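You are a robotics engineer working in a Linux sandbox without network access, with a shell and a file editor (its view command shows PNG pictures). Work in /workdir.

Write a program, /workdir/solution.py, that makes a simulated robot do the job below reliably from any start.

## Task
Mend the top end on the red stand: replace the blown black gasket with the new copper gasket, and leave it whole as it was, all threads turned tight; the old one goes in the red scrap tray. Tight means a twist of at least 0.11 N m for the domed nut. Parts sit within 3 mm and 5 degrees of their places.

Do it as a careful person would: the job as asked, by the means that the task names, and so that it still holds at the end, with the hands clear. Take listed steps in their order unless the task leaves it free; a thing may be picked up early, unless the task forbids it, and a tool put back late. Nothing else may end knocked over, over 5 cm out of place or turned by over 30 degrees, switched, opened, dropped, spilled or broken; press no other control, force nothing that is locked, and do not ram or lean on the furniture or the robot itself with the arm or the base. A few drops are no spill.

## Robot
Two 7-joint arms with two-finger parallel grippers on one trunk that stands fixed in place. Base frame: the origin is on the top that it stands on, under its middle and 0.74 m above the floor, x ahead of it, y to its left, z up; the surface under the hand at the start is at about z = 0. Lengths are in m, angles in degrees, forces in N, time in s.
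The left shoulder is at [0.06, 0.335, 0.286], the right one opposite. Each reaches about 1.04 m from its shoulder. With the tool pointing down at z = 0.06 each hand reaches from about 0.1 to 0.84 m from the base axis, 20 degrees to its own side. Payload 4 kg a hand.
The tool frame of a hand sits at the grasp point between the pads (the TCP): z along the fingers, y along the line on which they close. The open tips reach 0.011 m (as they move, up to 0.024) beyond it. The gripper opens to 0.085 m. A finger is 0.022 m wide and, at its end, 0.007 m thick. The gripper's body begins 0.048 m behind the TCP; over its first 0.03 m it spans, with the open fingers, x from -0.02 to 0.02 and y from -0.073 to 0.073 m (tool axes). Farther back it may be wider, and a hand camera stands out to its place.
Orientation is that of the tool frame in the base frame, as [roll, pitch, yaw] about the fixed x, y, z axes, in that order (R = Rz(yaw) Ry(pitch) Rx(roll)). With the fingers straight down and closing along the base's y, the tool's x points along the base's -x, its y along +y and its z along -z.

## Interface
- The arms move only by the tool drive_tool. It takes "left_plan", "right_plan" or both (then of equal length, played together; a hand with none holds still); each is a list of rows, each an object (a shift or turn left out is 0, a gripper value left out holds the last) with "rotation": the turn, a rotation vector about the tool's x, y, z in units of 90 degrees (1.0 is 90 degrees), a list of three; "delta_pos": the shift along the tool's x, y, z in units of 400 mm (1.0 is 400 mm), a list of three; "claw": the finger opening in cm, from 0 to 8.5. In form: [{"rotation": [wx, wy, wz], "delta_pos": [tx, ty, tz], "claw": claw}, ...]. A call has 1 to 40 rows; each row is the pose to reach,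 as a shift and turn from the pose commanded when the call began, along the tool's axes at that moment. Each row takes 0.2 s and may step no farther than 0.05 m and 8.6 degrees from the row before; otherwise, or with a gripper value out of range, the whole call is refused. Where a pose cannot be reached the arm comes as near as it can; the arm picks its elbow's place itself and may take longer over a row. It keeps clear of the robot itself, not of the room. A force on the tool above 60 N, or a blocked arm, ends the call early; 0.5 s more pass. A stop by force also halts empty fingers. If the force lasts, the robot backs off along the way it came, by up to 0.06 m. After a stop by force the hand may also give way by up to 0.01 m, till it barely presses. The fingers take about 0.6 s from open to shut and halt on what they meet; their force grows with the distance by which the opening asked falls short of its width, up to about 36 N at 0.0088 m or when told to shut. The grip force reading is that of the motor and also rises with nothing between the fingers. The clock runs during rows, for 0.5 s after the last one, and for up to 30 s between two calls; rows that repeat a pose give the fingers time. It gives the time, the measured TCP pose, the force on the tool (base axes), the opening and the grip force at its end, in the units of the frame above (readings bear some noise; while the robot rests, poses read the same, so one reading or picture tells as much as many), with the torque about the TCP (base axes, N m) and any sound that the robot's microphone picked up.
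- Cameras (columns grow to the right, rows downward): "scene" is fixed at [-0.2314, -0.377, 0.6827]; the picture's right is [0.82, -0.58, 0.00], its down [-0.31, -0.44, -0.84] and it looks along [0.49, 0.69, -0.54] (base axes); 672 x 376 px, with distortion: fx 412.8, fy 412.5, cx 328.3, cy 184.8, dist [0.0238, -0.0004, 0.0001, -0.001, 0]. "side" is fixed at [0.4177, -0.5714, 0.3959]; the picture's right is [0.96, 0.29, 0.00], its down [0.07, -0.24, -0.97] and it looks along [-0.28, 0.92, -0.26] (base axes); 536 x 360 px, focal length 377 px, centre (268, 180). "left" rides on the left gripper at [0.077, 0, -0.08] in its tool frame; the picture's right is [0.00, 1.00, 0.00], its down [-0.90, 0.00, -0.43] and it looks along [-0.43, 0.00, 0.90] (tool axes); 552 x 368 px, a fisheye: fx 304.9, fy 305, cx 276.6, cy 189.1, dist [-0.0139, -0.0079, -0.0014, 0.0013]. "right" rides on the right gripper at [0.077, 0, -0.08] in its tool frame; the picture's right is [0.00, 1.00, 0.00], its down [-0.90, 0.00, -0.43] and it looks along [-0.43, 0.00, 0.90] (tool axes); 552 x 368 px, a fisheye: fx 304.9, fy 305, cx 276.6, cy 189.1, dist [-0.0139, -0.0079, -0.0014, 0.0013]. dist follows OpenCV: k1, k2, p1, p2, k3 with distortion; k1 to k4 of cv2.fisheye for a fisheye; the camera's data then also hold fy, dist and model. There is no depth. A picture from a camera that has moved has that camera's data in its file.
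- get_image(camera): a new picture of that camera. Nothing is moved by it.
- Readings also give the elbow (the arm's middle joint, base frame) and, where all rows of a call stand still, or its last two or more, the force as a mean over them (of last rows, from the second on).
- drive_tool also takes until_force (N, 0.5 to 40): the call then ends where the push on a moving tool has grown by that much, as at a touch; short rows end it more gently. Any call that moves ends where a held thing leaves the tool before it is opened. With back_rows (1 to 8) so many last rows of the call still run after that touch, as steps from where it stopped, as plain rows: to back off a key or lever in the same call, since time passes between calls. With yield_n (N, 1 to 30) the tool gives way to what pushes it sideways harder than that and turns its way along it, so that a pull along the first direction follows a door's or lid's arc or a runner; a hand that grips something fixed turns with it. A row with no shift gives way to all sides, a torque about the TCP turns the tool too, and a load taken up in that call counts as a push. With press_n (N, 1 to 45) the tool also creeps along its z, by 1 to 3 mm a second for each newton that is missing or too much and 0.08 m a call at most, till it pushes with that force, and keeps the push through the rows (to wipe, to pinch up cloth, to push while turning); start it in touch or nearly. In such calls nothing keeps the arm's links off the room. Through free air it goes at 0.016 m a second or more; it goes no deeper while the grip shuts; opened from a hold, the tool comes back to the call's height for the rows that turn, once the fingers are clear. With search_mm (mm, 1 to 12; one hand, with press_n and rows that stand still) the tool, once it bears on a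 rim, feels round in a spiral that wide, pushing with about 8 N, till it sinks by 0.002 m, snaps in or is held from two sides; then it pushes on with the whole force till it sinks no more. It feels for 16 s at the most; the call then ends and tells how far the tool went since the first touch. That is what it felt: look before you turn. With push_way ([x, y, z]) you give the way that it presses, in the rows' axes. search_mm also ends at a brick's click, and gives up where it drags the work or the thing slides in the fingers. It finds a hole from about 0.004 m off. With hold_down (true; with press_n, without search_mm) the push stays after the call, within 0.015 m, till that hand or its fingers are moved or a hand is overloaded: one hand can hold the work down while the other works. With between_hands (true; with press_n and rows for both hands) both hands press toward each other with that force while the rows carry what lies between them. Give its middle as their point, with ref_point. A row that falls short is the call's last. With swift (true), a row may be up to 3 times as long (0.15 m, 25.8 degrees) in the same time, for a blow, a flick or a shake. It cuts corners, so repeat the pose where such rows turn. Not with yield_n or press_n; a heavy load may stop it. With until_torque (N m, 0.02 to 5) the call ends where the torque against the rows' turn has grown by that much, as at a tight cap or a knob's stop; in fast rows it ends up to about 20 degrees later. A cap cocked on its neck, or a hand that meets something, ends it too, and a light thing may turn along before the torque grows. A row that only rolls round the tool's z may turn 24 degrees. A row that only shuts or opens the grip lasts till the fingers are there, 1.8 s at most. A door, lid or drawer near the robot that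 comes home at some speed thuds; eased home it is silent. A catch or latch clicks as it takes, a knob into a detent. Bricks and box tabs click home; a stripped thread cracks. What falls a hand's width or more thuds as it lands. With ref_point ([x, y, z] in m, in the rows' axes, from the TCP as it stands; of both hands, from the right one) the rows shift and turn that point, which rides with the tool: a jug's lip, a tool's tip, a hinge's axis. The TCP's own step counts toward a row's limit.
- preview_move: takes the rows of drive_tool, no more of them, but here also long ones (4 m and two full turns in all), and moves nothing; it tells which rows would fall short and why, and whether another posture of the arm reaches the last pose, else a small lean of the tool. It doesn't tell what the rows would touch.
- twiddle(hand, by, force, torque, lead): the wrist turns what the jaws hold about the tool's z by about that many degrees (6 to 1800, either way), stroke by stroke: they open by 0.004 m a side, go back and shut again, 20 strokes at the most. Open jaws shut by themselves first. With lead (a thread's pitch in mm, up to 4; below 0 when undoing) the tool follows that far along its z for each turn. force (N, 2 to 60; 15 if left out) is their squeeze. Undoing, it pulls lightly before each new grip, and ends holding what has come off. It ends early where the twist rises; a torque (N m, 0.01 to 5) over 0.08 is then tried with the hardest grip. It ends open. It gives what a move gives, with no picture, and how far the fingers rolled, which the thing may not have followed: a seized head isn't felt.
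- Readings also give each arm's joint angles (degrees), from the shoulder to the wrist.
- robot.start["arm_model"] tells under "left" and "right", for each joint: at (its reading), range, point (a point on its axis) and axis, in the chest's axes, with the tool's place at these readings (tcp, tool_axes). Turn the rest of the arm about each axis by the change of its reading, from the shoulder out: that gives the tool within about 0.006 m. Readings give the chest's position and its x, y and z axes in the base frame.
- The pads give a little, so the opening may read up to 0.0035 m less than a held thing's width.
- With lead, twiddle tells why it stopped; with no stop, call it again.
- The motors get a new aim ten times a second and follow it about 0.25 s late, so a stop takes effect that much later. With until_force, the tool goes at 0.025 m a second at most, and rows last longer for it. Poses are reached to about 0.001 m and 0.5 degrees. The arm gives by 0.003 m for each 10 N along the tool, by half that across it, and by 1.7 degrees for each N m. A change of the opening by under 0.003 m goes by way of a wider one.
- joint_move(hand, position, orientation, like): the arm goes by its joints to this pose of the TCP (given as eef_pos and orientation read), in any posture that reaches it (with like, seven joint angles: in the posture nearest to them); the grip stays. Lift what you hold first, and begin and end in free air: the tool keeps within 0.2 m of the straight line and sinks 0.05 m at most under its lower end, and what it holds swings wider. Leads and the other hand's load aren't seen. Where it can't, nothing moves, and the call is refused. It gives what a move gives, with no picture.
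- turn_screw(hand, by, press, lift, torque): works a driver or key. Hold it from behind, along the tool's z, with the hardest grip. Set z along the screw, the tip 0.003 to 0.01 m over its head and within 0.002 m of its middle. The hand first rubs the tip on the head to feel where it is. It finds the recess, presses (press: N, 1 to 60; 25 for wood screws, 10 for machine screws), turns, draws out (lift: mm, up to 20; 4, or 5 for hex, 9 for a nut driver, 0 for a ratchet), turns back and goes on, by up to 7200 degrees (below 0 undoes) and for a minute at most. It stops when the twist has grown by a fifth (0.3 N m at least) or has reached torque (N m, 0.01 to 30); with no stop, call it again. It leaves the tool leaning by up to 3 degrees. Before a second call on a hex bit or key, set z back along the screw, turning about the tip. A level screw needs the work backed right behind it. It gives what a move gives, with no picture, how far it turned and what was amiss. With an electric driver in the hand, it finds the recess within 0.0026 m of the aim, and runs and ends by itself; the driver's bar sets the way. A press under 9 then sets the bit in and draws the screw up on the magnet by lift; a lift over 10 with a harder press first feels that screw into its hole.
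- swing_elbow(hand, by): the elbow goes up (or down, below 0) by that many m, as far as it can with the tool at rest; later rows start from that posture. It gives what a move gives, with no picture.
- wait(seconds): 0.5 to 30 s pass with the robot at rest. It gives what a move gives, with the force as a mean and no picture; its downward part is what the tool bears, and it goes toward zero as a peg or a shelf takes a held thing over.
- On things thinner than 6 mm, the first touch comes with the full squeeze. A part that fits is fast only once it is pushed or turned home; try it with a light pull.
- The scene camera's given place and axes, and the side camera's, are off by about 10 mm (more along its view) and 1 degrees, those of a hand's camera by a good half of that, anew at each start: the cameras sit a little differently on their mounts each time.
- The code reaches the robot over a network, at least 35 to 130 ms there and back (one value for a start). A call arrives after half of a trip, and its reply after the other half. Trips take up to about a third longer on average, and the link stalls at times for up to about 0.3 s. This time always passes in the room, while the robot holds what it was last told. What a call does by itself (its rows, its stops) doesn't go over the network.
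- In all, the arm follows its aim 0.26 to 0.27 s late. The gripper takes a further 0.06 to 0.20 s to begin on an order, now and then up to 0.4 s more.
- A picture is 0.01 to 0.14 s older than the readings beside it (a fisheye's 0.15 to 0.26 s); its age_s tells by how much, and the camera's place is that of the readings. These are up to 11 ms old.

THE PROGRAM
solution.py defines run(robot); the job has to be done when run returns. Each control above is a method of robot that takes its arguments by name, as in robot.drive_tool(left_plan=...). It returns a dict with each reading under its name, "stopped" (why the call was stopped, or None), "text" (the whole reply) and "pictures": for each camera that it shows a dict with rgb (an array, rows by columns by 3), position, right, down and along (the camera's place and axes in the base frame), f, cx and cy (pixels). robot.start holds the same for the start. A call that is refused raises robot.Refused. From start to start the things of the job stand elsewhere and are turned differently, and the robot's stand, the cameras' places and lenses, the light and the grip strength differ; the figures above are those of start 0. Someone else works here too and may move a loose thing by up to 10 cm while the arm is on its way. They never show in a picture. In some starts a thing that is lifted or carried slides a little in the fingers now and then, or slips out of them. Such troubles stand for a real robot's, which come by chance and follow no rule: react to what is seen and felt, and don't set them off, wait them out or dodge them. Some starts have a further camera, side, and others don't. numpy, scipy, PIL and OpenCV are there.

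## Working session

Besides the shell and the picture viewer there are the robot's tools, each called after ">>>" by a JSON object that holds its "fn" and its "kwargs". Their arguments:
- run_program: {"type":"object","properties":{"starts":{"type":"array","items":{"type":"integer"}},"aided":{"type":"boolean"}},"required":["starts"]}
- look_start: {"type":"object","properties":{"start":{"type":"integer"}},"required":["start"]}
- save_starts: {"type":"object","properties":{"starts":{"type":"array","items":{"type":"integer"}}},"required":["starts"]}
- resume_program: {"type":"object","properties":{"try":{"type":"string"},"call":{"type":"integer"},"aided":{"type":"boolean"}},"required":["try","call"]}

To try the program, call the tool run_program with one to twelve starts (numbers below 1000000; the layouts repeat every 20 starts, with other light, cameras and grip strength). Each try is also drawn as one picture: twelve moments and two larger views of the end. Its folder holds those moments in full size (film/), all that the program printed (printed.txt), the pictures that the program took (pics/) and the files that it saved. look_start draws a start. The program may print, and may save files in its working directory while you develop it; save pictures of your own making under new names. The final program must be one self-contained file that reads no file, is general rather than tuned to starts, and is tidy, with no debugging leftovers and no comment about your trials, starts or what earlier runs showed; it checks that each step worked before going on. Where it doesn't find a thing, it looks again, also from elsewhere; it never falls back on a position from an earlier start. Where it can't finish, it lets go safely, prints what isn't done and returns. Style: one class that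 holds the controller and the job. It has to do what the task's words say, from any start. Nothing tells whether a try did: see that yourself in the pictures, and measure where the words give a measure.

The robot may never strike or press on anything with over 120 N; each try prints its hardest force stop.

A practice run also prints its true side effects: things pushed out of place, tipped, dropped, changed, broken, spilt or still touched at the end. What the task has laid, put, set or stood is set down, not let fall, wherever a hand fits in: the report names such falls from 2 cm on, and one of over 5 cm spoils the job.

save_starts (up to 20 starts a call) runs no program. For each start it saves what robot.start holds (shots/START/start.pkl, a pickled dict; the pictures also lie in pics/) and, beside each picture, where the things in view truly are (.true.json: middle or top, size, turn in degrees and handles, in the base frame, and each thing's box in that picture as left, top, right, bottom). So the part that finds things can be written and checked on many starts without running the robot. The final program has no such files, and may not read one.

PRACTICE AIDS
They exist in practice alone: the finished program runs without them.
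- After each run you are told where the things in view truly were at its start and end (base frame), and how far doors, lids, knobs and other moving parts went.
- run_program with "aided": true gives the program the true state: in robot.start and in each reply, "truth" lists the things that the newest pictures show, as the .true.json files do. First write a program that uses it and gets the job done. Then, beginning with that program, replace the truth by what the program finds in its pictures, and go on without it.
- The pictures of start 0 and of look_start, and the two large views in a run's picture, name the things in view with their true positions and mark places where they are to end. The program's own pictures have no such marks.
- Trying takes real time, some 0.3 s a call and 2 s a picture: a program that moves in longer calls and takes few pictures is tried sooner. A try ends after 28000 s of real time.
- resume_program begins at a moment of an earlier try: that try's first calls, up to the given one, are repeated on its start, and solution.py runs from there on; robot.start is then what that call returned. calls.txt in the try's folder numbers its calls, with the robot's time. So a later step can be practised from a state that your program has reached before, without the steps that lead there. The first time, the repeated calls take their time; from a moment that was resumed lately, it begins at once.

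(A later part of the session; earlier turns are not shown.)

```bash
        matches = []
        for view in views:
            own = next(self.search(view, ENGINE, pose[0], 0.026, bearing(pose[1][:, 0]) + np.array([-4, 0, 4]), 0.0015))
            matches.append(self.match_edges(view, ENGINE, self.fit([view], ENGINE, own, 'xyzZ'), 0.0006))
        for tolerance in (10, 2):
            pose = self.adjust(matches, ENGINE, pose, 'xyZC', tolerance)
        pose = self.fit(views, ENGINE, pose, 'xyZC', (0.0012, 0.0008, 0.0005, 0.0005))
        if len(views) < 4 or np.mean([self.agreement(view, ENGINE, pose) for view in views]) < 0.5:
            self.mount = np.zeros(6)
            return False
        self.engine, self.gasket_seat = pose, raised(pose, GASKET_SEAT)
        self.poses.update({HEAD['name']: raised(pose, HEAD_SEAT), OLD_GASKET['name']: self.gasket_seat})
        self.nuts = [{'name': f'nut {number}', 'stud': pose[0] + pose[1] @ (x / 1000, y / 1000, 0)}
                     for number, (x, y) in enumerate(STUDS, 1)]
        self.map_bench(views)
        self.find(TRAY, *views)
        gasket = self.find(NEW_GASKET, *views)
        self.taken['tab'] = gasket[0] + gasket[1] @ TAB_GRIP, 0.055
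        self.taken[HEAD['name']] = self.choose_spot(HEAD_ROOM, self.head_headings(pose))[0], HEAD_ROOM['radius']
        return True

    # ---------------------------------------------------------------- nuts

    def measure_stroke(self, nut):
        """Finds the headings between which the hand can turn over a stud: whole flats, starting square on."""
        stud, facing = nut['stud'], bearing(nut['stud'] - RIGHT_BASE)
        outward = max(bearing(stud - LEFT_BASE), -60)
        hand = self.first_reachable((level(stud, 0.225), outward + off, 0) for off in (0, 30, -30, 60, 120))
        if not hand:
            raise RuntimeError(f'{nut["name"]} is out of reach')
        self.travel(*hand, opening=NUT_OPEN)
        ends = []
        for side in (-1, 1):
            headings = np.r_[np.arange(self.heading, facing + side * 152, side * 8)[:39], facing + side * 152]
            count = self.reach([(level(stud, NUT_SEAT + NUT_GRIP), heading, 0, None) for heading in headings])
            ends.append(headings[max(count - 1, 0)])
        stroke = (ends[1] - ends[0]) // 60 * 60
        if stroke < 60:
            raise RuntimeError(f'there is no room to turn {nut["name"]}')
        low = ends[0] + (bearing(self.engine[1][:, 1]) - ends[0]) % 60
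        nut['low'] = low if low + stroke <= ends[1] else (ends[0] + ends[1] - stroke) / 2
        nut['high'] = nut['low'] + stroke

    def regrip(self, place, heading):
        """Waypoints that open the fingers, roll to the heading and shut them on the nut again."""
        return [(*self.here(), NUT_OPEN), (self.place, self.heading, 0, None),
                *self.line((self.place, self.heading, 0), (place, heading, 0)), (place, heading, 0, 0.0)]

    def unscrew(self, nut, risen=0.0):
        """Turns the nut up its stud, stroke by stroke, until a light pull takes it off."""
        stroke = nut['high'] - nut['low']
        for turned in np.arange(0, 3300, stroke):
            place = level(nut['stud'], min(NUT_SEAT + risen + PITCH * turned / 360, THREAD_START) + NUT_GRIP)
            end = place + up(PITCH * stroke / 360 + 0.0012)
            self.drive(self.regrip(place, nut['low']) + self.line((place, nut['low'], 0), (end, nut['high'], 0))
                       + [(end, nut['high'], 0, None)])
            if not self.holds(NUT_WIDTH):
                raise RuntimeError(f'the fingers do not find {nut["name"]} on its stud')
            if (risen or turned + stroke >= 1800) and not self.feel(self.place + up(0.005), 6):
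                return
        raise RuntimeError(f'{nut["name"]} does not come off')

    def park_nut(self, nut):
        """Stands the held nut on the bench and notes how it looks there. A lost nut is looked for later."""
        parked = self.holds(NUT_WIDTH) and self.set_down(nut['name'], NUT_ROOM, np.arange(-180, 180, 15), NUT_WIDTH, 2.5)
        nut.update(place=level(self.tool()[0]), heading=self.heading, gleam=None)
        if not parked:
            self.put_down()
            return
        self.travel(level(self.place, 0.08), self.heading)
        domes = self.domes(self.look(), nut['place'], 0.005)
        nut['gleam'] = domes[0] - nut['place'] if domes else None

    def take_off_nuts(self):
        for nut in self.nuts:
            self.measure_stroke(nut)
            self.move(self.place, nut['low'])
            if self.feel(level(nut['stud'], NUT_SEAT + NUT_GRIP), 8):
                raise RuntimeError(f'the fingers do not fit over {nut["name"]}')
            self.unscrew(nut)
            self.park_nut(nut)
            if nut['gleam'] is None:
                self.find_nut(nut)

    def find_nut(self, nut):
        """Looks for a nut that is not where it was left, and for a heading with room to take it."""
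        self.taken.pop(nut['name'], None)
        for view in self.look_around(nut['place']):
            for place in self.domes(view, nut['place'], 0.2):
                if any(apart(place, self.taken.get(other['name'], (up(0),))[0]) < 0.012 for other in self.nuts):
                    continue
                headings = sorted(range(-180, 180, 15), key=lambda heading: -min(
                    self.room(place[None], heading, NUT_ROOM, ['air'])[0], self.room(place[None], heading, NUT_ROOM)[0] + 0.02))
                hand = self.room(place[None], headings[0], NUT_ROOM, ['air'])[0] > -0.005 and self.first_reachable(
                    (level(place, NUT_GRIP), heading, 0) for heading in headings[:6])
                if hand:
                    nut.update(place=place, heading=hand[1], gleam=None)
                    self.taken[nut['name']] = place, NUT_ROOM['radius']
                    return
        raise RuntimeError(f'{nut["name"]} is nowhere to be seen')

    def fetch_nut(self, nut):
        """Picks the nut up from the bench, on the tool's axis. False if that failed."""
        self.travel(level(nut['place'], 0.08), nut['heading'], opening=0.03)
        domes = self.domes(self.look(), nut['place'], 0.012)
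        if not domes:
            self.find_nut(nut)
            return False
        untouched = nut['gleam'] is not None and apart(domes[0] - nut['gleam'], nut['place']) < 0.0012
        if not untouched:
            nut.update(place=domes[0], gleam=None)
        self.travel(level(nut['place'], 0.048), self.heading)
        if self.feel(level(nut['place'], NUT_GRIP), 6):
            self.put_down()
            return False
        self.grip(0.0)
        if not untouched:
            self.centre_nut()
        if not self.holds(NUT_WIDTH):
            self.put_down()
            return False
        self.taken.pop(nut['name'], None)
        return True

    def centre_nut(self):
        """Shuts the fingers on the standing nut from other sides, which slides it onto the tool's axis."""
        middle = self.heading
        for side in (60, -60, 0):
            if self.room(self.place[None], middle + side, NUT_ROOM, ['air'])[0] > 0 or not side:
                if self.reach([(self.place, middle + side, 0, None)]):
                    self.drive(self.regrip(self.place, middle + side))

    def start_nut(self, nut):
        """Sets the held nut over the tip of its stud. False if it does not sink onto the thread."""
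        sunk = THREAD_START + NUT_GRIP + 0.002
        if not self.travel(level(nut['stud'], STUD_TOP + NUT_GRIP + 0.007), nut['high']):
            return False
        self.feel(level(nut['stud'], sunk - 0.008), 3)
        if self.holds(NUT_WIDTH) and self.tool()[0][2] > sunk:
            self.drive([(*self.here(), None)] * 3, press_n=5, search_mm=3)
        return self.holds(NUT_WIDTH) and self.tool()[0][2] < sunk + 0.002 and apart(self.place, nut['stud']) < 0.004

    def run_down(self, nut):
        """Turns the started nut down until it resists. Gives the degrees turned, or 0 if the thread did not take."""
        stroke = nut['high'] - nut['low']
        way = [(level(nut['stud'], self.place[2]), nut['high'], 0, None)]
        for turned in np.arange(stroke, 3300, stroke):
            end = level(nut['stud'], max(THREAD_START - PITCH * turned / 360, NUT_SEAT) + NUT_GRIP)
            self.drive(way)
            if not self.drive(self.line(self.here(), (end - up(0.0006), nut['low'], 0)), until_torque=0.1):
                turned -= self.heading - nut['low']
                if turned > 1800 or self.tighten(nut) >= TORQUE_ENOUGH:
                    return turned
            if not self.holds(NUT_WIDTH) or turned - stroke < 600 <= turned and not self.feel(self.place + up(0.004), 5):
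                return 0
            way = self.regrip(end, nut['high'])
        return 0

    def tighten(self, nut):
        """Turns the gripped nut on in small steps until the twist is reached or the jaws begin to give.

        Gives the highest twist that lasted for three steps."""
        place, twists, narrowest = level(nut['stud'], self.place[2]), [], self.opening()
        for _ in range(36):
            if self.heading - 4 < nut['low']:
                self.drive(self.regrip(place, self.heading + 60))
            self.drive([(place, self.heading - 4, 0, None)] * 2)
            twists.append(self.reading['right_moment'][2])
            narrowest = min(narrowest, self.opening())
            giving = narrowest < NUT_WIDTH + 0.0005 and self.opening() > narrowest + 0.001
            if len(twists) >= 3 and (np.mean(twists[-3:]) > TORQUE_AIM or giving):
                break
        nut['flats'] = self.heading + 12
        return float(np.convolve(twists, np.ones(3) / 3, 'valid').max()) if self.holds(NUT_WIDTH) else 0.0

    def put_on_nut(self, nut):
        for _ in range(2 * ATTEMPTS):
            if not self.fetch_nut(nut):
                continue
            turned = self.start_nut(nut) and self.run_down(nut)
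            if turned > 1800:
                self.drive(self.regrip(level(nut['stud'], NUT_SEAT + NUT_GRIP), self.heading))
                self.tighten(nut)
                self.release()
                return
            if turned:
                self.unscrew(nut, THREAD_START - NUT_SEAT - PITCH * turned / 360)
            self.park_nut(nut)
        raise RuntimeError(f'{nut["name"]} does not go onto its stud')

    def put_on_nuts(self):
        for nut in self.nuts:
            self.put_on_nut(nut)

    def check_nuts(self):
        """Goes over all nuts crosswise once more, now that the head is drawn down, and measures their twist."""
        for nut in self.nuts:
            for _ in range(3):
                self.travel(level(nut['stud'], 0.225), nut['high'] - (nut['high'] - nut['flats']) % 60, opening=NUT_OPEN)
                self.feel(level(nut['stud'], NUT_SEAT + NUT_GRIP), 8)
                self.grip(0.0)
                twist = self.tighten(nut)
                self.release()
                if twist >= TORQUE_ENOUGH:
                    print(f'{nut["name"]} is tight: {twist:.2f} N m')
                    break
            else:
                raise RuntimeError(f'{nut["name"]} bears only {twist:.2f} N m')

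    # ---------------------------------------------------------------- head and gaskets

    @staticmethod
    def head_headings(pose):
        return bearing(pose[1][:, 1]) + np.array([0, 180])

    def grasps(self, model, pose):
        """Yields the hand's poses that can take the part, the best first."""
        if model is HEAD:
            for heading in self.head_headings(pose):
                yield pose[0] + pose[1] @ HEAD_GRIP, heading, 0
            return
        heading, tab = bearing(pose[1][:, 0]) + 90, pose[0] + pose[1] @ TAB_GRIP
        if tab[2] < 0.012:
            yield level(tab, max(tab[2] - 0.002, 0) + tip_reach(TAB_WIDTH)), heading, 0
            return
        for lean in (15, 10, 5, 0):
            yield tab - 0.017 * tool_axes(heading, lean)[:, 2], heading, lean

    def approach(self, model):
        """Hovers over the part's grip and sees the part from there. Gives its pose and the grasp."""
        for _ in range(ATTEMPTS):
            pose = self.poses[model['name']]
            hand = self.first_reachable(self.grasps(model, pose))
            views = []
            if hand:
                hover = max(hand[0][2] + 0.085, 0.22 if apart(hand[0], self.engine[0]) < 0.1 else 0)
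                self.travel(level(hand[0], hover), *hand[1:], opening=HEAD_OPEN if model is HEAD else TAB_OPEN)
                views.append(self.look())
            seen = self.find(model, *views)
            if hand and apart(self.place, hand[0]) < 0.001 and np.linalg.norm(seen[0] - pose[0]) < 0.012:
                hand = self.first_reachable(self.grasps(model, seen))
                if hand and abs(hand[1] - self.heading) < 7:
                    return seen, hand
        raise RuntimeError(f'the {model["name"]} is out of reach')

    def take(self, model, pose, hand):
        """Grips the part below the hovering hand and lifts it clear. False if it is not in the fingers then."""
        width, force = (HEAD_WIDTH, 15) if model is HEAD else (TAB_WIDTH, 6)
        self.move(level(hand[0], self.place[2]), *hand[1:])
        self.settle()
        if self.feel(hand[0], force / 2 + 1):
            blocked = self.place[2] > hand[0][2] + 0.005
            self.move(self.place + up(0.05 if blocked else 0.0013))
            if blocked:
                return False
        if model is OLD_GASKET and self.seated(pose, GASKET_SEAT):
            close = self.best_fit(self.look(), model, [self.gasket_seat], 'xyZ')
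            if close and apart(close[0], self.engine[0]) < 0.002:
                self.gasket_seat = pose = close
        self.grip(0.0)
        self.note_held(model, pose)
        if self.holds(width):
            self.feel(self.place + up(0.012), 10 + force)
        if self.holds(width) and apart(pose[0], self.engine[0]) < 0.03:
            clear = self.place + up(STUD_TOP + 0.014 - self.held_pose()[0][2] + 0.07 * np.sin(np.radians(tilt(pose))))
            for _ in range(ATTEMPTS):
                if not self.feel(clear, force) or not self.holds(width):
                    break
        if self.holds(width) and self.see_held() and (apart(pose[0], self.engine[0]) > 0.03
                                                      or self.held_pose()[0][2] > STUD_TOP + 0.004):
            return True
        self.put_down()
        return False

    def seated(self, pose, height):
        return (np.linalg.norm(pose[0] - self.engine[0] - up(height)) < 0.003
                and Rotation.from_matrix(pose[1] @ self.engine[1].T).magnitude() < np.radians(4))

    def lower_onto_studs(self, seat, width, force):
        """Threads the held part over the studs and lets go of it on its seat. False if it did not get there."""
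        hand = self.first_reachable([self.hand_for((level(seat[0], STUD_TOP + 0.012), seat[1]))])
        if not hand or not self.travel(*hand):
            return False
        for attempt in range(2 * ATTEMPTS):
            if not self.holds(width) or not self.see_held():
                return False
            place, heading, lean = self.hand_for(seat)
            height = self.held_pose()[0][2] - seat[0][2]
            if height < 0.003:
                self.release()
                return True
            self.move(place + up(height + (0.002 if attempt else -0.003)), heading, lean)
            if not attempt:
                self.settle()
            self.feel(place - up(0.004), force + attempt / 2)
            if self.holds(width) and attempt % 2 and self.held_pose()[0][2] > STUD_TOP - 0.006:
                self.drive([(*self.here(), None)] * 3, press_n=5, search_mm=4)
                self.feel(level(self.place, place[2] - 0.004), force)
        return False

    def park_head(self):
        if not (self.holds(HEAD_WIDTH) and self.set_down(HEAD['name'], HEAD_ROOM, [self.heading], HEAD_WIDTH, 8)):
            self.put_down()

    def take_off_head(self):
        for _ in range(ATTEMPTS):
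            pose, hand = self.approach(HEAD)
            if pose[0][2] < 0.01:
                self.taken[HEAD['name']] = pose[0], HEAD_ROOM['radius']
                return
            if self.take(HEAD, pose, hand):
                self.park_head()
        raise RuntimeError('the head does not come off')

    def put_on_head(self):
        for _ in range(ATTEMPTS):
            pose, hand = self.approach(HEAD)
            if self.seated(pose, HEAD_SEAT):
                self.taken.pop(HEAD['name'], None)
                return
            if self.take(HEAD, pose, hand) and not self.lower_onto_studs(raised(self.engine, HEAD_SEAT), HEAD_WIDTH, 8):
                self.move(level(self.place, max(self.place[2], STUD_TOP + 0.014 + HEAD_GRIP[2])), step=0.01)
                self.park_head()
        raise RuntimeError('the head does not go onto its seat')

    def lay_in_tray(self):
        """Lays the held gasket flat in the tray, whichever way round the arm can."""
        for _ in range(ATTEMPTS):
            tray = self.poses[TRAY['name']]
            ways = sorted((tray[1], tray[1] @ turn('z', 180)), key=lambda axes: -axes[:, 1] @ self.engine[1][:, 1])
            goals = [self.hand_for((level(tray[0], TRAY_FLOOR) + axes @ (0, 0.019, 0), axes)) for axes in ways]
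            hand = self.first_reachable((place, heading, min(lean, most)) for most in (30, 8) for place, heading, lean in goals)
            if not hand:
                raise RuntimeError('the scrap tray is out of reach')
            if not self.travel(hand[0] + up(0.04), *hand[1:]):
                return
            if apart(self.find(TRAY, self.look())[0], tray[0]) < 0.006 and apart(self.place, hand[0]) < 0.001:
                self.feel(hand[0] - up(0.003), 3)
                self.release()
                self.move(self.place + up(0.08))
                return

    def in_tray(self, pose):
        tray = self.poses[TRAY['name']]
        outline = (pose[0] + OLD_GASKET['points'] @ pose[1].T - tray[0]) @ tray[1]
        return bool((np.abs(outline) < [0.061, 0.084, 0.02]).all())

    def scrap_old_gasket(self):
        for _ in range(ATTEMPTS):
            pose, hand = self.approach(OLD_GASKET)
            if not self.take(OLD_GASKET, pose, hand):
                continue
            self.lay_in_tray()
            if self.held:
                self.put_down()
            view = self.look()
            self.find(TRAY, view)
            if self.in_tray(self.find(OLD_GASKET, view)):
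                return
        raise RuntimeError('the old gasket does not get into the tray')

    def put_on_new_gasket(self):
        for _ in range(ATTEMPTS):
            pose, hand = self.approach(NEW_GASKET)
            if self.seated(pose, GASKET_SEAT):
                return
            if self.take(NEW_GASKET, pose, hand) and not self.lower_onto_studs(self.gasket_seat, TAB_WIDTH, 3):
                self.put_down()
        raise RuntimeError('the new gasket does not go onto its seat')

    def inspect(self):
        """A last look from above, with the hand clear: the head on its seat, the old gasket in the tray."""
        self.move(level(self.place, 0.3))
        for view in self.look_around(self.engine[0]):
            pose = self.best_fit(view, ENGINE, [self.engine], 'xyzZ')
            if pose and self.seated(pose, 0):
                self.find(TRAY, view)
                if not self.in_tray(self.find(OLD_GASKET, view)):
                    self.scrap_old_gasket()
                return
        raise RuntimeError('the top end does not look whole')

    # ---------------------------------------------------------------- the job

    def repair(self):
        steps = [('find the parts', self.survey),
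                 ('take off the nuts', self.take_off_nuts),
                 ('lift off the head', self.take_off_head),
                 ('put the old gasket in the scrap tray', self.scrap_old_gasket),
                 ('lay the new gasket', self.put_on_new_gasket),
                 ('put the head back', self.put_on_head),
                 ('screw on the nuts', self.put_on_nuts),
                 ('check that the nuts are tight', self.check_nuts),
                 ('inspect the work', self.inspect)]
        for done, (_, step) in enumerate(steps):
            try:
                step()
            except (RuntimeError, self.robot.Refused) as trouble:
                print(f'Stopped: {trouble}. Not done: {", ".join(name for name, _ in steps[done:])}.')
                self.give_up()
                return
        print('The top end is mended.')

    def give_up(self):
        try:
            self.adopt_measured_pose()
            self.put_down()
            self.move(level(self.place, max(self.place[2], 0.3)))
        except (RuntimeError, self.robot.Refused) as trouble:
            print(f'The hand could not be drawn clear: {trouble}.')


def run(robot):
    TopEndRepair(robot).repair()
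E
wc job.py; grep -h "stopped in row" ../runs/*/log.txt | sed -E 's/.*stopped in row [0-9]+ //' | sort | uniq -c | sort -rn | cut -c1-250 | head -12
```

```text
 1049  6386 56484 job.py
     93 (right hand): the force on the tool changed by as muc
     12 (right hand): the torque grew by the amount asked; the commanded pose is now the measured one
     12 (right hand): the torque grew by the amount asked; th
     10 (right hand): the force on the tool changed by as much as was asked; the commanded pose now lies on the row's line, as far along as the tool got
      9 (right hand): the force on the tool changed by as mu
      1 (right hand): the held thing left the tool; the commanded pose is now the measured one
      1 (right hand): it sank and bears again, or is held from two sides; the commanded pose is now the measured one
      1 (right hand): it sank and bears again, or is held fro
```

```bash
cd /workdir; ls dev runs; wc -l dev/job.py solution.py; sed -n 1,380p dev/job.py
```

```text
dev:
E12.pkl
M12.pkl
base.py
base2.py
base3.py
e1.py
e2.py
e3.py
e4.py
e5.py
e6.py
e7.py
e8.py
e9.py
eye.py
geo.py
job.py
lg.sh
m0.npy
m1.npy
mock.py
models.py
q1.py
q10.py
q11.py
q12.py
q13.py
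q2.py
q3.py
q4.py
q5.py
q6.py
q7.py
q8.py
q9.py
tools.py
v1.py

runs:
002_start0
003_start0
004_start0
005_start0
005_start3
005_start4
005_start8
006_start4
007_start1
007_start10
007_start12
007_start13
007_start17
007_start18
007_start19
007_start4
008_start0
008_start11
008_start15
008_start17
008_start19
008_start7
008_start8
008_start9
009_start0
009_start8
010_start8
011_start8
012_start1
012_start17
012_start19
012_start23
012_start24
012_start46
012_start50
012_start7
012_start8
 1049 dev/job.py
  339 solution.py
 1388 total
"""Changes the head gasket of the top end on the red stand, with the right hand and its camera.

The four domed nuts come off and are stood on the bench. The head is lifted by its valve springs,
with camshaft and rocker carrier riding on it. The gaskets are changed by their tabs, and all goes
back in reverse. Parts are found by drawing their outlines onto the edges in the pictures.

A pose is (place, axes). The hand is told by place, heading (where its camera points, in degrees
and not wrapped, so that it also tells the wrist's winding) and lean (back from the camera's side).
"""
import itertools
import re

import cv2
import numpy as np
from scipy import ndimage
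from scipy.optimize import least_squares
from scipy.spatial.transform import Rotation


def turn(axis, degrees):
    return Rotation.from_euler(axis, degrees, degrees=True).as_matrix()


def wrap(angle, period=360):
    return (angle + period / 2) % period - period / 2


def bearing(vector):
    return np.degrees(np.arctan2(vector[1], vector[0]))


def up(z):
    return np.array([0.0, 0.0, z])


def level(place, z=0.0):
    return np.array([place[0], place[1], z])


def apart(one, other):
    """Distance as seen from above."""
    return np.linalg.norm((one - other)[..., :2], axis=-1)


def raised(pose, z):
    return pose[0] + up(z), pose[1]


def tilt(pose):
    return np.degrees(np.arccos(min(pose[1][2, 2], 1.0)))


def tool_axes(heading, lean=0.0):
    return turn('z', heading) @ np.diag([1.0, -1.0, -1.0]) @ turn('y', lean)


def tip_reach(opening):
    """How far the fingertips stand out beyond the TCP."""
    return np.sqrt(0.058 ** 2 - (max(opening - 0.012, 0) / 2) ** 2) - 0.0339


# Outlines are rows of (point, tangent) in mm, about the middle of the four studs,
# with the gasket's tab toward -y and z up from the part's foot.

def edge(x0, y0, x1, y1, z):
    length = np.hypot(x1 - x0, y1 - y0)
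    count = max(int(length / 1.5), 2)
    u = (np.arange(count) + 0.5) / count
    return np.c_[x0 + (x1 - x0) * u, y0 + (y1 - y0) * u,
                 np.tile([z, (x1 - x0) / length, (y1 - y0) / length, 0], (count, 1))]


def arc(x, y, radius, z, first=0, last=360):
    count = max(int(np.radians(last - first) * radius / 1.2), 3)
    a = np.radians(first + (last - first) * (np.arange(count) + 0.5) / count)
    return np.c_[x + radius * np.cos(a), y + radius * np.sin(a), np.full(count, z),
                 -np.sin(a), np.cos(a), np.zeros(count)]


def mirrored(*lines):
    return np.vstack(lines + tuple(line * [-1, 1, 1, 1, -1, 1] for line in lines))


def plate(x, y0, y1, r, z, gap=0):
    """A rectangle with round corners, left open for `gap` to each side of the middle of its low end."""
    return mirrored(edge(gap, y0, x - r, y0, z), arc(x - r, y0 + r, r, z, 270, 360),
                    edge(x, y0 + r, x, y1 - r, z), arc(x - r, y1 - r, r, z, 0, 90), edge(x - r, y1, 0, y1, z))


def part(name, lines, solids, floors, swatch=((0, 0, 0),), tint=lambda red, blue: True):
    """A part's edges, the boxes that it fills, the heights it may stand at, and where it shows which colour."""
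    rows = np.vstack(lines)
    return {'name': name, 'points': rows[:, :3] / 1000, 'tangents': rows[:, 3:], 'floors': floors,
            'solids': np.reshape(solids, (-1, 2, 3)) / 1000, 'swatch': np.array(swatch) / 1000, 'tint': tint}


STUDS = [(24, -29), (-24, 29), (24, 29), (-24, -29)]
TAB_LINES = mirrored(edge(11, -69, 11, -42, 2), edge(0, -72.6, 8, -72.6, 2))
GASKET_LINES = [plate(36, -40, 52, 9, 2, gap=12), TAB_LINES, plate(22.5, 38, 46.6, 1, 2), arc(0, 0, 19.9, 2),
                *(arc(x, y, 4.8, 2) for x, y in STUDS)]
GASKET_SOLIDS = [[(-36, -40, 0), (36, 52, 1)], [(-11, -73, 0), (11, -40, 1)]]
GASKET_SWATCH = [(30, 14, 2), (-30, 14, 2), (30, -16, 2), (0, 31, 2), (-12, -31, 2)]
HEAD_LINES = np.vstack([
    plate(45.9, -50, 57, 14, 36.5), plate(11.7, -7, 7, 1, 86.5),
    mirrored(edge(0, 47, 22.7, 47, 40), edge(22.7, 39, 22.7, 47, 40), edge(0, 38, 26, 38, 76),
             edge(0, -38, 26, -38, 76), edge(32.8, 15, 32.8, 31, 76), edge(32.8, -31, 32.8, -15, 76),
             arc(33, 0, 13.7, 76, 95, 150), arc(33, 0, 13.7, 76, 210, 265))])
HEAD_SOLIDS = np.array([[(-44, -48, 0), (44, 55, 33)], [(-31, -37, 33), (31, 37, 75)], [(-11, -6.5, 75), (11, 6.5, 86)],
                        [(-28, -4, 75), (28, 4, 82)], [(-19, 39, 33), (19, 45, 73)]])
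CYLINDER_SOLIDS = [[(-45, -49, 12), (45, 56, 94)], *([(x - 4.5, y - 4.5, 99), (x + 4.5, y + 4.5, 185)] for x, y in STUDS)]

ENGINE = part('top end', [HEAD_LINES + [0, 0, 97, 0, 0, 0], TAB_LINES + [0, 0, 96, 0, 0, 0], plate(58, -66, 74, 1, 8),
                          *(arc(x, y, 7, 8) for x in (-48, 48) for y in (-56, 64))],
              [*HEAD_SOLIDS + [0, 0, 97], *CYLINDER_SOLIDS, *([(x - 9, y - 9, 174), (x + 9, y + 9, 191)] for x, y in STUDS)], [0])
HEAD = part('head', [HEAD_LINES, *(arc(x, y, 5, 76) for x, y in STUDS)], HEAD_SOLIDS, [0])
OLD_GASKET = part('old gasket', GASKET_LINES, GASKET_SOLIDS, [0.002, 0.02], GASKET_SWATCH,
                  lambda red, blue: blue > 0.82 and red < 1.3)
NEW_GASKET = part('new gasket', GASKET_LINES + [arc(0, 0, 23, 2)], GASKET_SOLIDS, [0.02, 0.002], GASKET_SWATCH,
                  lambda red, blue: blue < 0.82 and red > 1.05)
TRAY = part('scrap tray', [plate(62.3, -84.6, 84.6, 9, 23)], [], [0],
            [(x, y, 4) for x in (-50, 50) for y in (-60, 0, 60)], lambda red, blue: red > 1.8)

# Heights over the bench, and the sizes that the fingers meet (m).
GASKET_SEAT, HEAD_SEAT, NUT_SEAT, THREAD_START, STUD_TOP, TRAY_FLOOR = 0.096, 0.097, 0.173, 0.181, 0.185, 0.004
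TRAVEL_HEIGHT = 0.24
PITCH = 0.00125
NUT_WIDTH, NUT_GRIP, NUT_OPEN = 0.014, 0.0275, 0.023
HEAD_WIDTH, HEAD_GRIP, HEAD_OPEN = 0.065, np.array([0, 0.002, 0.0595]), 0.078
TAB_WIDTH, TAB_GRIP, TAB_OPEN = 0.0215, np.array([0, -0.065, 0.001]), 0.036
TORQUE_AIM, TORQUE_ENOUGH = 0.2, 0.135
ATTEMPTS = 5

# The robot's own footprint, and the room that things need as discs (ahead, aside, radius) about the TCP.
RIGHT_BASE, LEFT_BASE = np.array([0.06, -0.33, 0]), np.array([0.06, 0.33, 0])
WRIST_ROOM = [(0, 0, 0.05), (0.08, -0.033, 0.025), (0.08, 0, 0.025), (0.08, 0.033, 0.025)]
NUT_ROOM = {'ground': [(0, 0, 0.016), (0, -0.015, 0.014), (0, 0.015, 0.014)],
            'air': WRIST_ROOM + [(0, -0.04, 0.024), (0, 0.04, 0.024)], 'height': NUT_GRIP, 'radius': 0.016}
HEAD_ROOM = {'ground': [(x, y, 0.023) for x in (-0.03, 0, 0.033) for y in (-0.024, 0, 0.024)],
             'air': WRIST_ROOM + [(0, -0.052, 0.022), (0, 0.052, 0.022)], 'height': HEAD_GRIP[2], 'radius': 0.062}
CELL = 0.003


class TopEndRepair:
    def __init__(self, robot):
        self.robot = robot
        self.reading = robot.start
        self.adopt_measured_pose()
        self.mount = np.zeros(6)    # how far the hand camera sits off its given place and axes
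        self.poses = {}             # where each part was last known to be
        self.held = None            # the part in the hand, with its pose in the tool's frame
        self.engine = self.gasket_seat = self.bench = None
        self.taken = {}             # places on the bench that are in use, as (middle, radius)
        self.nuts = []

    # ---------------------------------------------------------------- moving

    def tool(self):
        return (np.array(self.reading['right_eef_pos']),
                Rotation.from_euler('xyz', self.reading['right_orientation'], degrees=True).as_matrix())

    def opening(self):
        return self.reading['right_opening']

    def holds(self, width):
        return abs(self.opening() - width) < 0.003

    def adopt_measured_pose(self):
        self.aim = self.place, axes = self.tool()
        wound = self.reading['right_joint angles'][6] + bearing(self.place - RIGHT_BASE)
        self.heading = wound + wrap(bearing(axes[:, 1]) + 90 - wound)
        self.lean = round(np.degrees(np.arcsin(axes[2, 0])) / 3) * 3

    def here(self):
        return self.place, self.heading, self.lean

    @staticmethod
    def line(start, end, step=0.045, opening=None):
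        """Waypoints (place, heading, lean, opening) from start to end, easing into the last."""
        length = np.linalg.norm(end[0] - start[0])
        most = 23.5 if start[2] == end[2] == 0 and length < 0.004 else 8.3
        count = int(np.ceil(max(length / step, np.hypot(end[1] - start[1], end[2] - start[2]) / most, 1e-6)))
        shares = [i / count for i in range(1, count)]
        shares += [1 - rest / length for rest in (0.012, 0.004, 0.001) if rest < 0.6 * length / count] + [1]
        return [(*(a + (b - a) * share for a, b in zip(start, end)), opening) for share in shares]

    def rows(self, way):
        rows, turning = [], np.zeros(3)
        for place, heading, lean, opening in way:
            short = Rotation.from_matrix(self.aim[1].T @ tool_axes(heading, lean)).as_rotvec(degrees=True)
            long = short * (1 - 360 / max(np.linalg.norm(short), 1e-9))
            turning = min(short, long, key=lambda other: np.linalg.norm(other - turning))
            rows.append({'delta_pos': (self.aim[1].T @ (place - self.aim[0]) / 0.4).tolist(),
                         'rotation': (turning / 90).tolist()})
            if opening is not None:
                rows[-1]['claw'] = 100 * opening
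        return rows

    def drive(self, way, **options):
        """Plays the waypoints. False if a touch, a twist or a lost load ended them early."""
        for first in range(0, len(way), 40):
            start, rows = self.place, way[first:first + 40]
            self.reading = self.robot.drive_tool(right_plan=self.rows(rows), **options)
            self.place, self.heading, self.lean, _ = rows[-1]
            self.aim = self.place, tool_axes(self.heading, self.lean)
            stopped = self.reading['stopped']
            if stopped and 'until_force' in options and 'measured' not in stopped:
                along = (self.place - start) / np.linalg.norm(self.place - start)
                self.place = start + along * ((self.tool()[0] - start) @ along)
                self.aim = self.place, self.aim[1]
            elif stopped or 'press_n' in options:
                self.adopt_measured_pose()
            elif not options and np.linalg.norm(self.tool()[0] - self.place) > 0.012:
                raise RuntimeError('the arm fell short of its aim')
            if stopped and not options and 'left the tool' not in stopped:
                raise RuntimeError(stopped)
            if stopped:
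                return False
        return True

    def move(self, place, heading=None, lean=None, step=0.045, **options):
        end = place, self.heading if heading is None else heading, self.lean if lean is None else lean
        return self.drive(self.line(self.here(), end, step), **options)

    def feel(self, place, force):
        """Moves gently toward the place. True if something stopped the hand on the way."""
        return not self.move(place, step=0.004, until_force=force)

    def grip(self, opening):
        self.drive([(*self.here(), opening)] * 2)

    def settle(self):
        """Trims the aim in free air until the hand reads where it was told to be."""
        for _ in range(2):
            place, axes = self.tool()
            shift, twist = place - self.place, Rotation.from_matrix(axes @ self.aim[1].T).as_rotvec()
            if np.abs(shift).max() < 0.0006 and np.linalg.norm(twist) < 0.007:
                return
            self.aim = self.aim[0] + 0.7 * shift, Rotation.from_rotvec(0.7 * twist).as_matrix() @ self.aim[1]
            self.drive([(*self.here(), None)])

    def corners(self, place, heading, lean):
        """The way to a pose: straight up, across above everything on the bench, and straight down."""
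        height = max(TRAVEL_HEIGHT + (0.022 if self.held and self.held[0] is HEAD else 0), place[2])
        return [self.here(), (level(self.place, max(height, self.place[2])), self.heading, self.lean),
                (level(place, height), heading, lean), (place, heading, lean)]

    def travel(self, place, heading, lean=0, opening=None):
        """False if the load was lost on the way."""
        step = 0.025 if self.held else 0.045
        corners = self.corners(place, heading, lean)
        if apart(place, self.place) < 0.008 and abs(heading - self.heading) + abs(lean - self.lean) < 8:
            corners = [corners[0], corners[3]]
        way = [(*self.here(), None)]
        for start, end in zip(corners, corners[1:]):
            way += self.line(start, end, step, opening if end[0][2] <= start[0][2] or end is corners[-1] else None)
        if not self.drive(way):
            return False
        self.settle()
        return True

    def reach(self, way):
        """How many of the waypoints the arm can reach, one after the other."""
        short = self.robot.preview_move(right_plan=self.rows(way)).get('right hand would fall short')
        return int(re.search(r'\d+', short).group()) - 1 if short else len(way)

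    def first_reachable(self, hand_poses):
        """The first (place, heading, lean) that the arm can travel to, with its heading wound to suit the wrist."""
        for place, heading, lean in hand_poses:
            facing = bearing(place - RIGHT_BASE)
            _, above_here, above_there, there = self.corners(place, facing + wrap(heading - facing), lean)
            way = [(*(a + (b - a) * share for a, b in zip(above_here, above_there)), None) for share in np.linspace(0, 1, 7)]
            if self.reach(way + [(*there, None)]) == len(way) + 1:
                return there
        return None

    def hand_for(self, pose):
        """The hand's place, heading and lean that bring the held part to the pose."""
        _, offset, relative = self.held
        axes = pose[1] @ relative.T
        heading = self.heading + wrap(bearing(axes[:, 1]) + 90 - self.heading)
        lean = np.degrees(np.arcsin(axes[2, 0]))
        return pose[0] - tool_axes(heading, lean) @ offset, heading, lean

    def held_pose(self):
        (place, axes), (_, offset, relative) = self.tool(), self.held
        return place + axes @ offset, axes @ relative

    def note_held(self, model, pose):
        place, axes = self.tool()
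        self.held = model, (pose[0] - place) @ axes, axes.T @ pose[1]

    def release(self):
        if self.held:
            self.poses[self.held[0]['name']], self.held = self.held_pose(), None
        self.grip(min(max(self.opening() + 0.014, 0.026), 0.08))

    def put_down(self):
        """Lowers whatever is in the fingers until it rests, lets go and lifts the hand clear."""
        if self.opening() > 0.003 and self.reading['right_grasp_force'] > 5:
            self.feel(level(self.place, 0.015), 8 if self.opening() > 0.04 else 3)
        self.release()
        self.move(self.place + up(0.05))

    def stow_left_arm(self, shoulder):
        """Folds the left arm out to its side, its shoulder turned by the given angle."""
        angles = [shoulder, -10, shoulder + 75, 80, 10, 100, -150]
        model = self.robot.start['arm_model']['left']
        place, axes = np.array(model['tcp']), np.array(model['tool_axes']).T
        for angle, at, point, axis in reversed(list(zip(angles, model['at'], model['point'], model['axis']))):
            rotation = Rotation.from_rotvec(np.array(axis) * (angle - at), degrees=True).as_matrix()
            place, axes = point + rotation @ (place - point), rotation @ axes
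        self.reading = self.robot.joint_move(
            hand='left', position=(place + self.robot.start['chest position']).tolist(),
            orientation=Rotation.from_matrix(axes).as_euler('xyz', degrees=True).tolist(), like=angles)

    # ---------------------------------------------------------------- seeing

    def look(self):
        picture = self.robot.get_image(camera='right')['pictures']['right']
        image = cv2.GaussianBlur(np.asarray(picture['rgb'], np.float32), (0, 0), 0.6)
        half, tip = self.opening() / 2 - 0.0015, tip_reach(self.opening()) + 0.002
        finger = np.array([[(-0.013, half, -0.03), (0.013, half + 0.018, tip)],
                           [(-0.019, half, -0.07), (0.019, half + 0.05, tip - 0.04)]])
        screens = {'fingers': (self.tool(), np.vstack([finger, finger * [1, -1, 1]]))}
        if self.engine:
            screens[ENGINE['name']] = self.engine, np.array(CYLINDER_SOLIDS) / 1000
        if self.held:
            screens[self.held[0]['name']] = self.held_pose(), self.held[0]['solids']
        axes = np.array([picture['right'], picture['down'], picture['along']], float).T
        return {'image': image / max(np.median(image.max(2)), 1), 'position': np.array(picture['position'], float),
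                'axes': Rotation.from_matrix(axes).as_matrix(), 'focal': np.array([picture['f'], picture['fy']]),
                'centre': np.array([picture['cx'], picture['cy']]), 'dist': list(picture['dist']), 'screens': screens}

    def look_around(self, place):
        """Yields pictures of the place from above, each from another side or from higher up."""
        heading = self.heading
        for height, side in itertools.product((0.3, 0.42), (0, 180, 90, -90)):
            aside = (0, 0.45 * height, 0) if self.held else (0.03, 0, 0)
            hand = self.first_reachable([(level(place, height) + turn('z', heading + side) @ aside, heading + side, 0)])
            if hand and self.travel(*hand):
                yield self.look()

    def camera(self, view, mount=None):
        mount = self.mount if mount is None else mount
        return view['position'] + view['axes'] @ mount[:3], view['axes'] @ Rotation.from_rotvec(mount[3:]).as_matrix()

    def project(self, view, points, mount=None):
        place, axes = self.camera(view, mount)
        local = (points - place) @ axes
        radial = np.maximum(np.hypot(local[..., 0], local[..., 1]), 1e-9)
        angle = np.arctan2(radial, local[..., 2])
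        bent = angle * np.polyval([*view['dist'][::-1], 1], np.minimum(angle, 1.4) ** 2)
        return local[..., :2] * (bent / radial)[..., None] * view['focal'] + view['centre']

    def visible(self, view, points, **screens):
        """Which points lie in the picture with no box between them and the camera."""
        pixels = self.project(view, points)
        seen = (pixels > 4).all(-1) & (pixels < np.array(view['image'].shape[1::-1]) - 5).all(-1)
        for (place, axes), boxes in {**view['screens'], **screens}.values():
            local = (points - place) @ axes
            way = (self.camera(view)[0] - place) @ axes - local + 1e-9
            for low, high in boxes:
                cuts = (low - local) / way, (high - local) / way
                enter, leave = np.minimum(*cuts).max(-1), np.maximum(*cuts).min(-1)
                seen &= (enter > leave) | (leave < 0.005) | (enter > 1)
        return seen

    @staticmethod
    def sample(view, pixels):
        x, y = np.moveaxis(pixels.astype(np.float32), -1, 0)
        return cv2.remap(view['image'], x, y, cv2.INTER_CUBIC, borderMode=cv2.BORDER_REPLICATE)

    def from_above(self, view, middle, grid, **screens):
        """The picture laid onto the level plane through `middle` (rows along y), and where it is valid."""
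        points = middle + np.stack(np.broadcast_arrays(grid, grid[:, None], 0), axis=-1)
        return self.sample(view, self.project(view, points)), self.visible(view, points, **screens)

    def outline(self, view, model, pose):
        """Which of the model's points show, their pixels, and the directions across its edges there."""
        points = pose[0] + model['points'] @ pose[1].T
```

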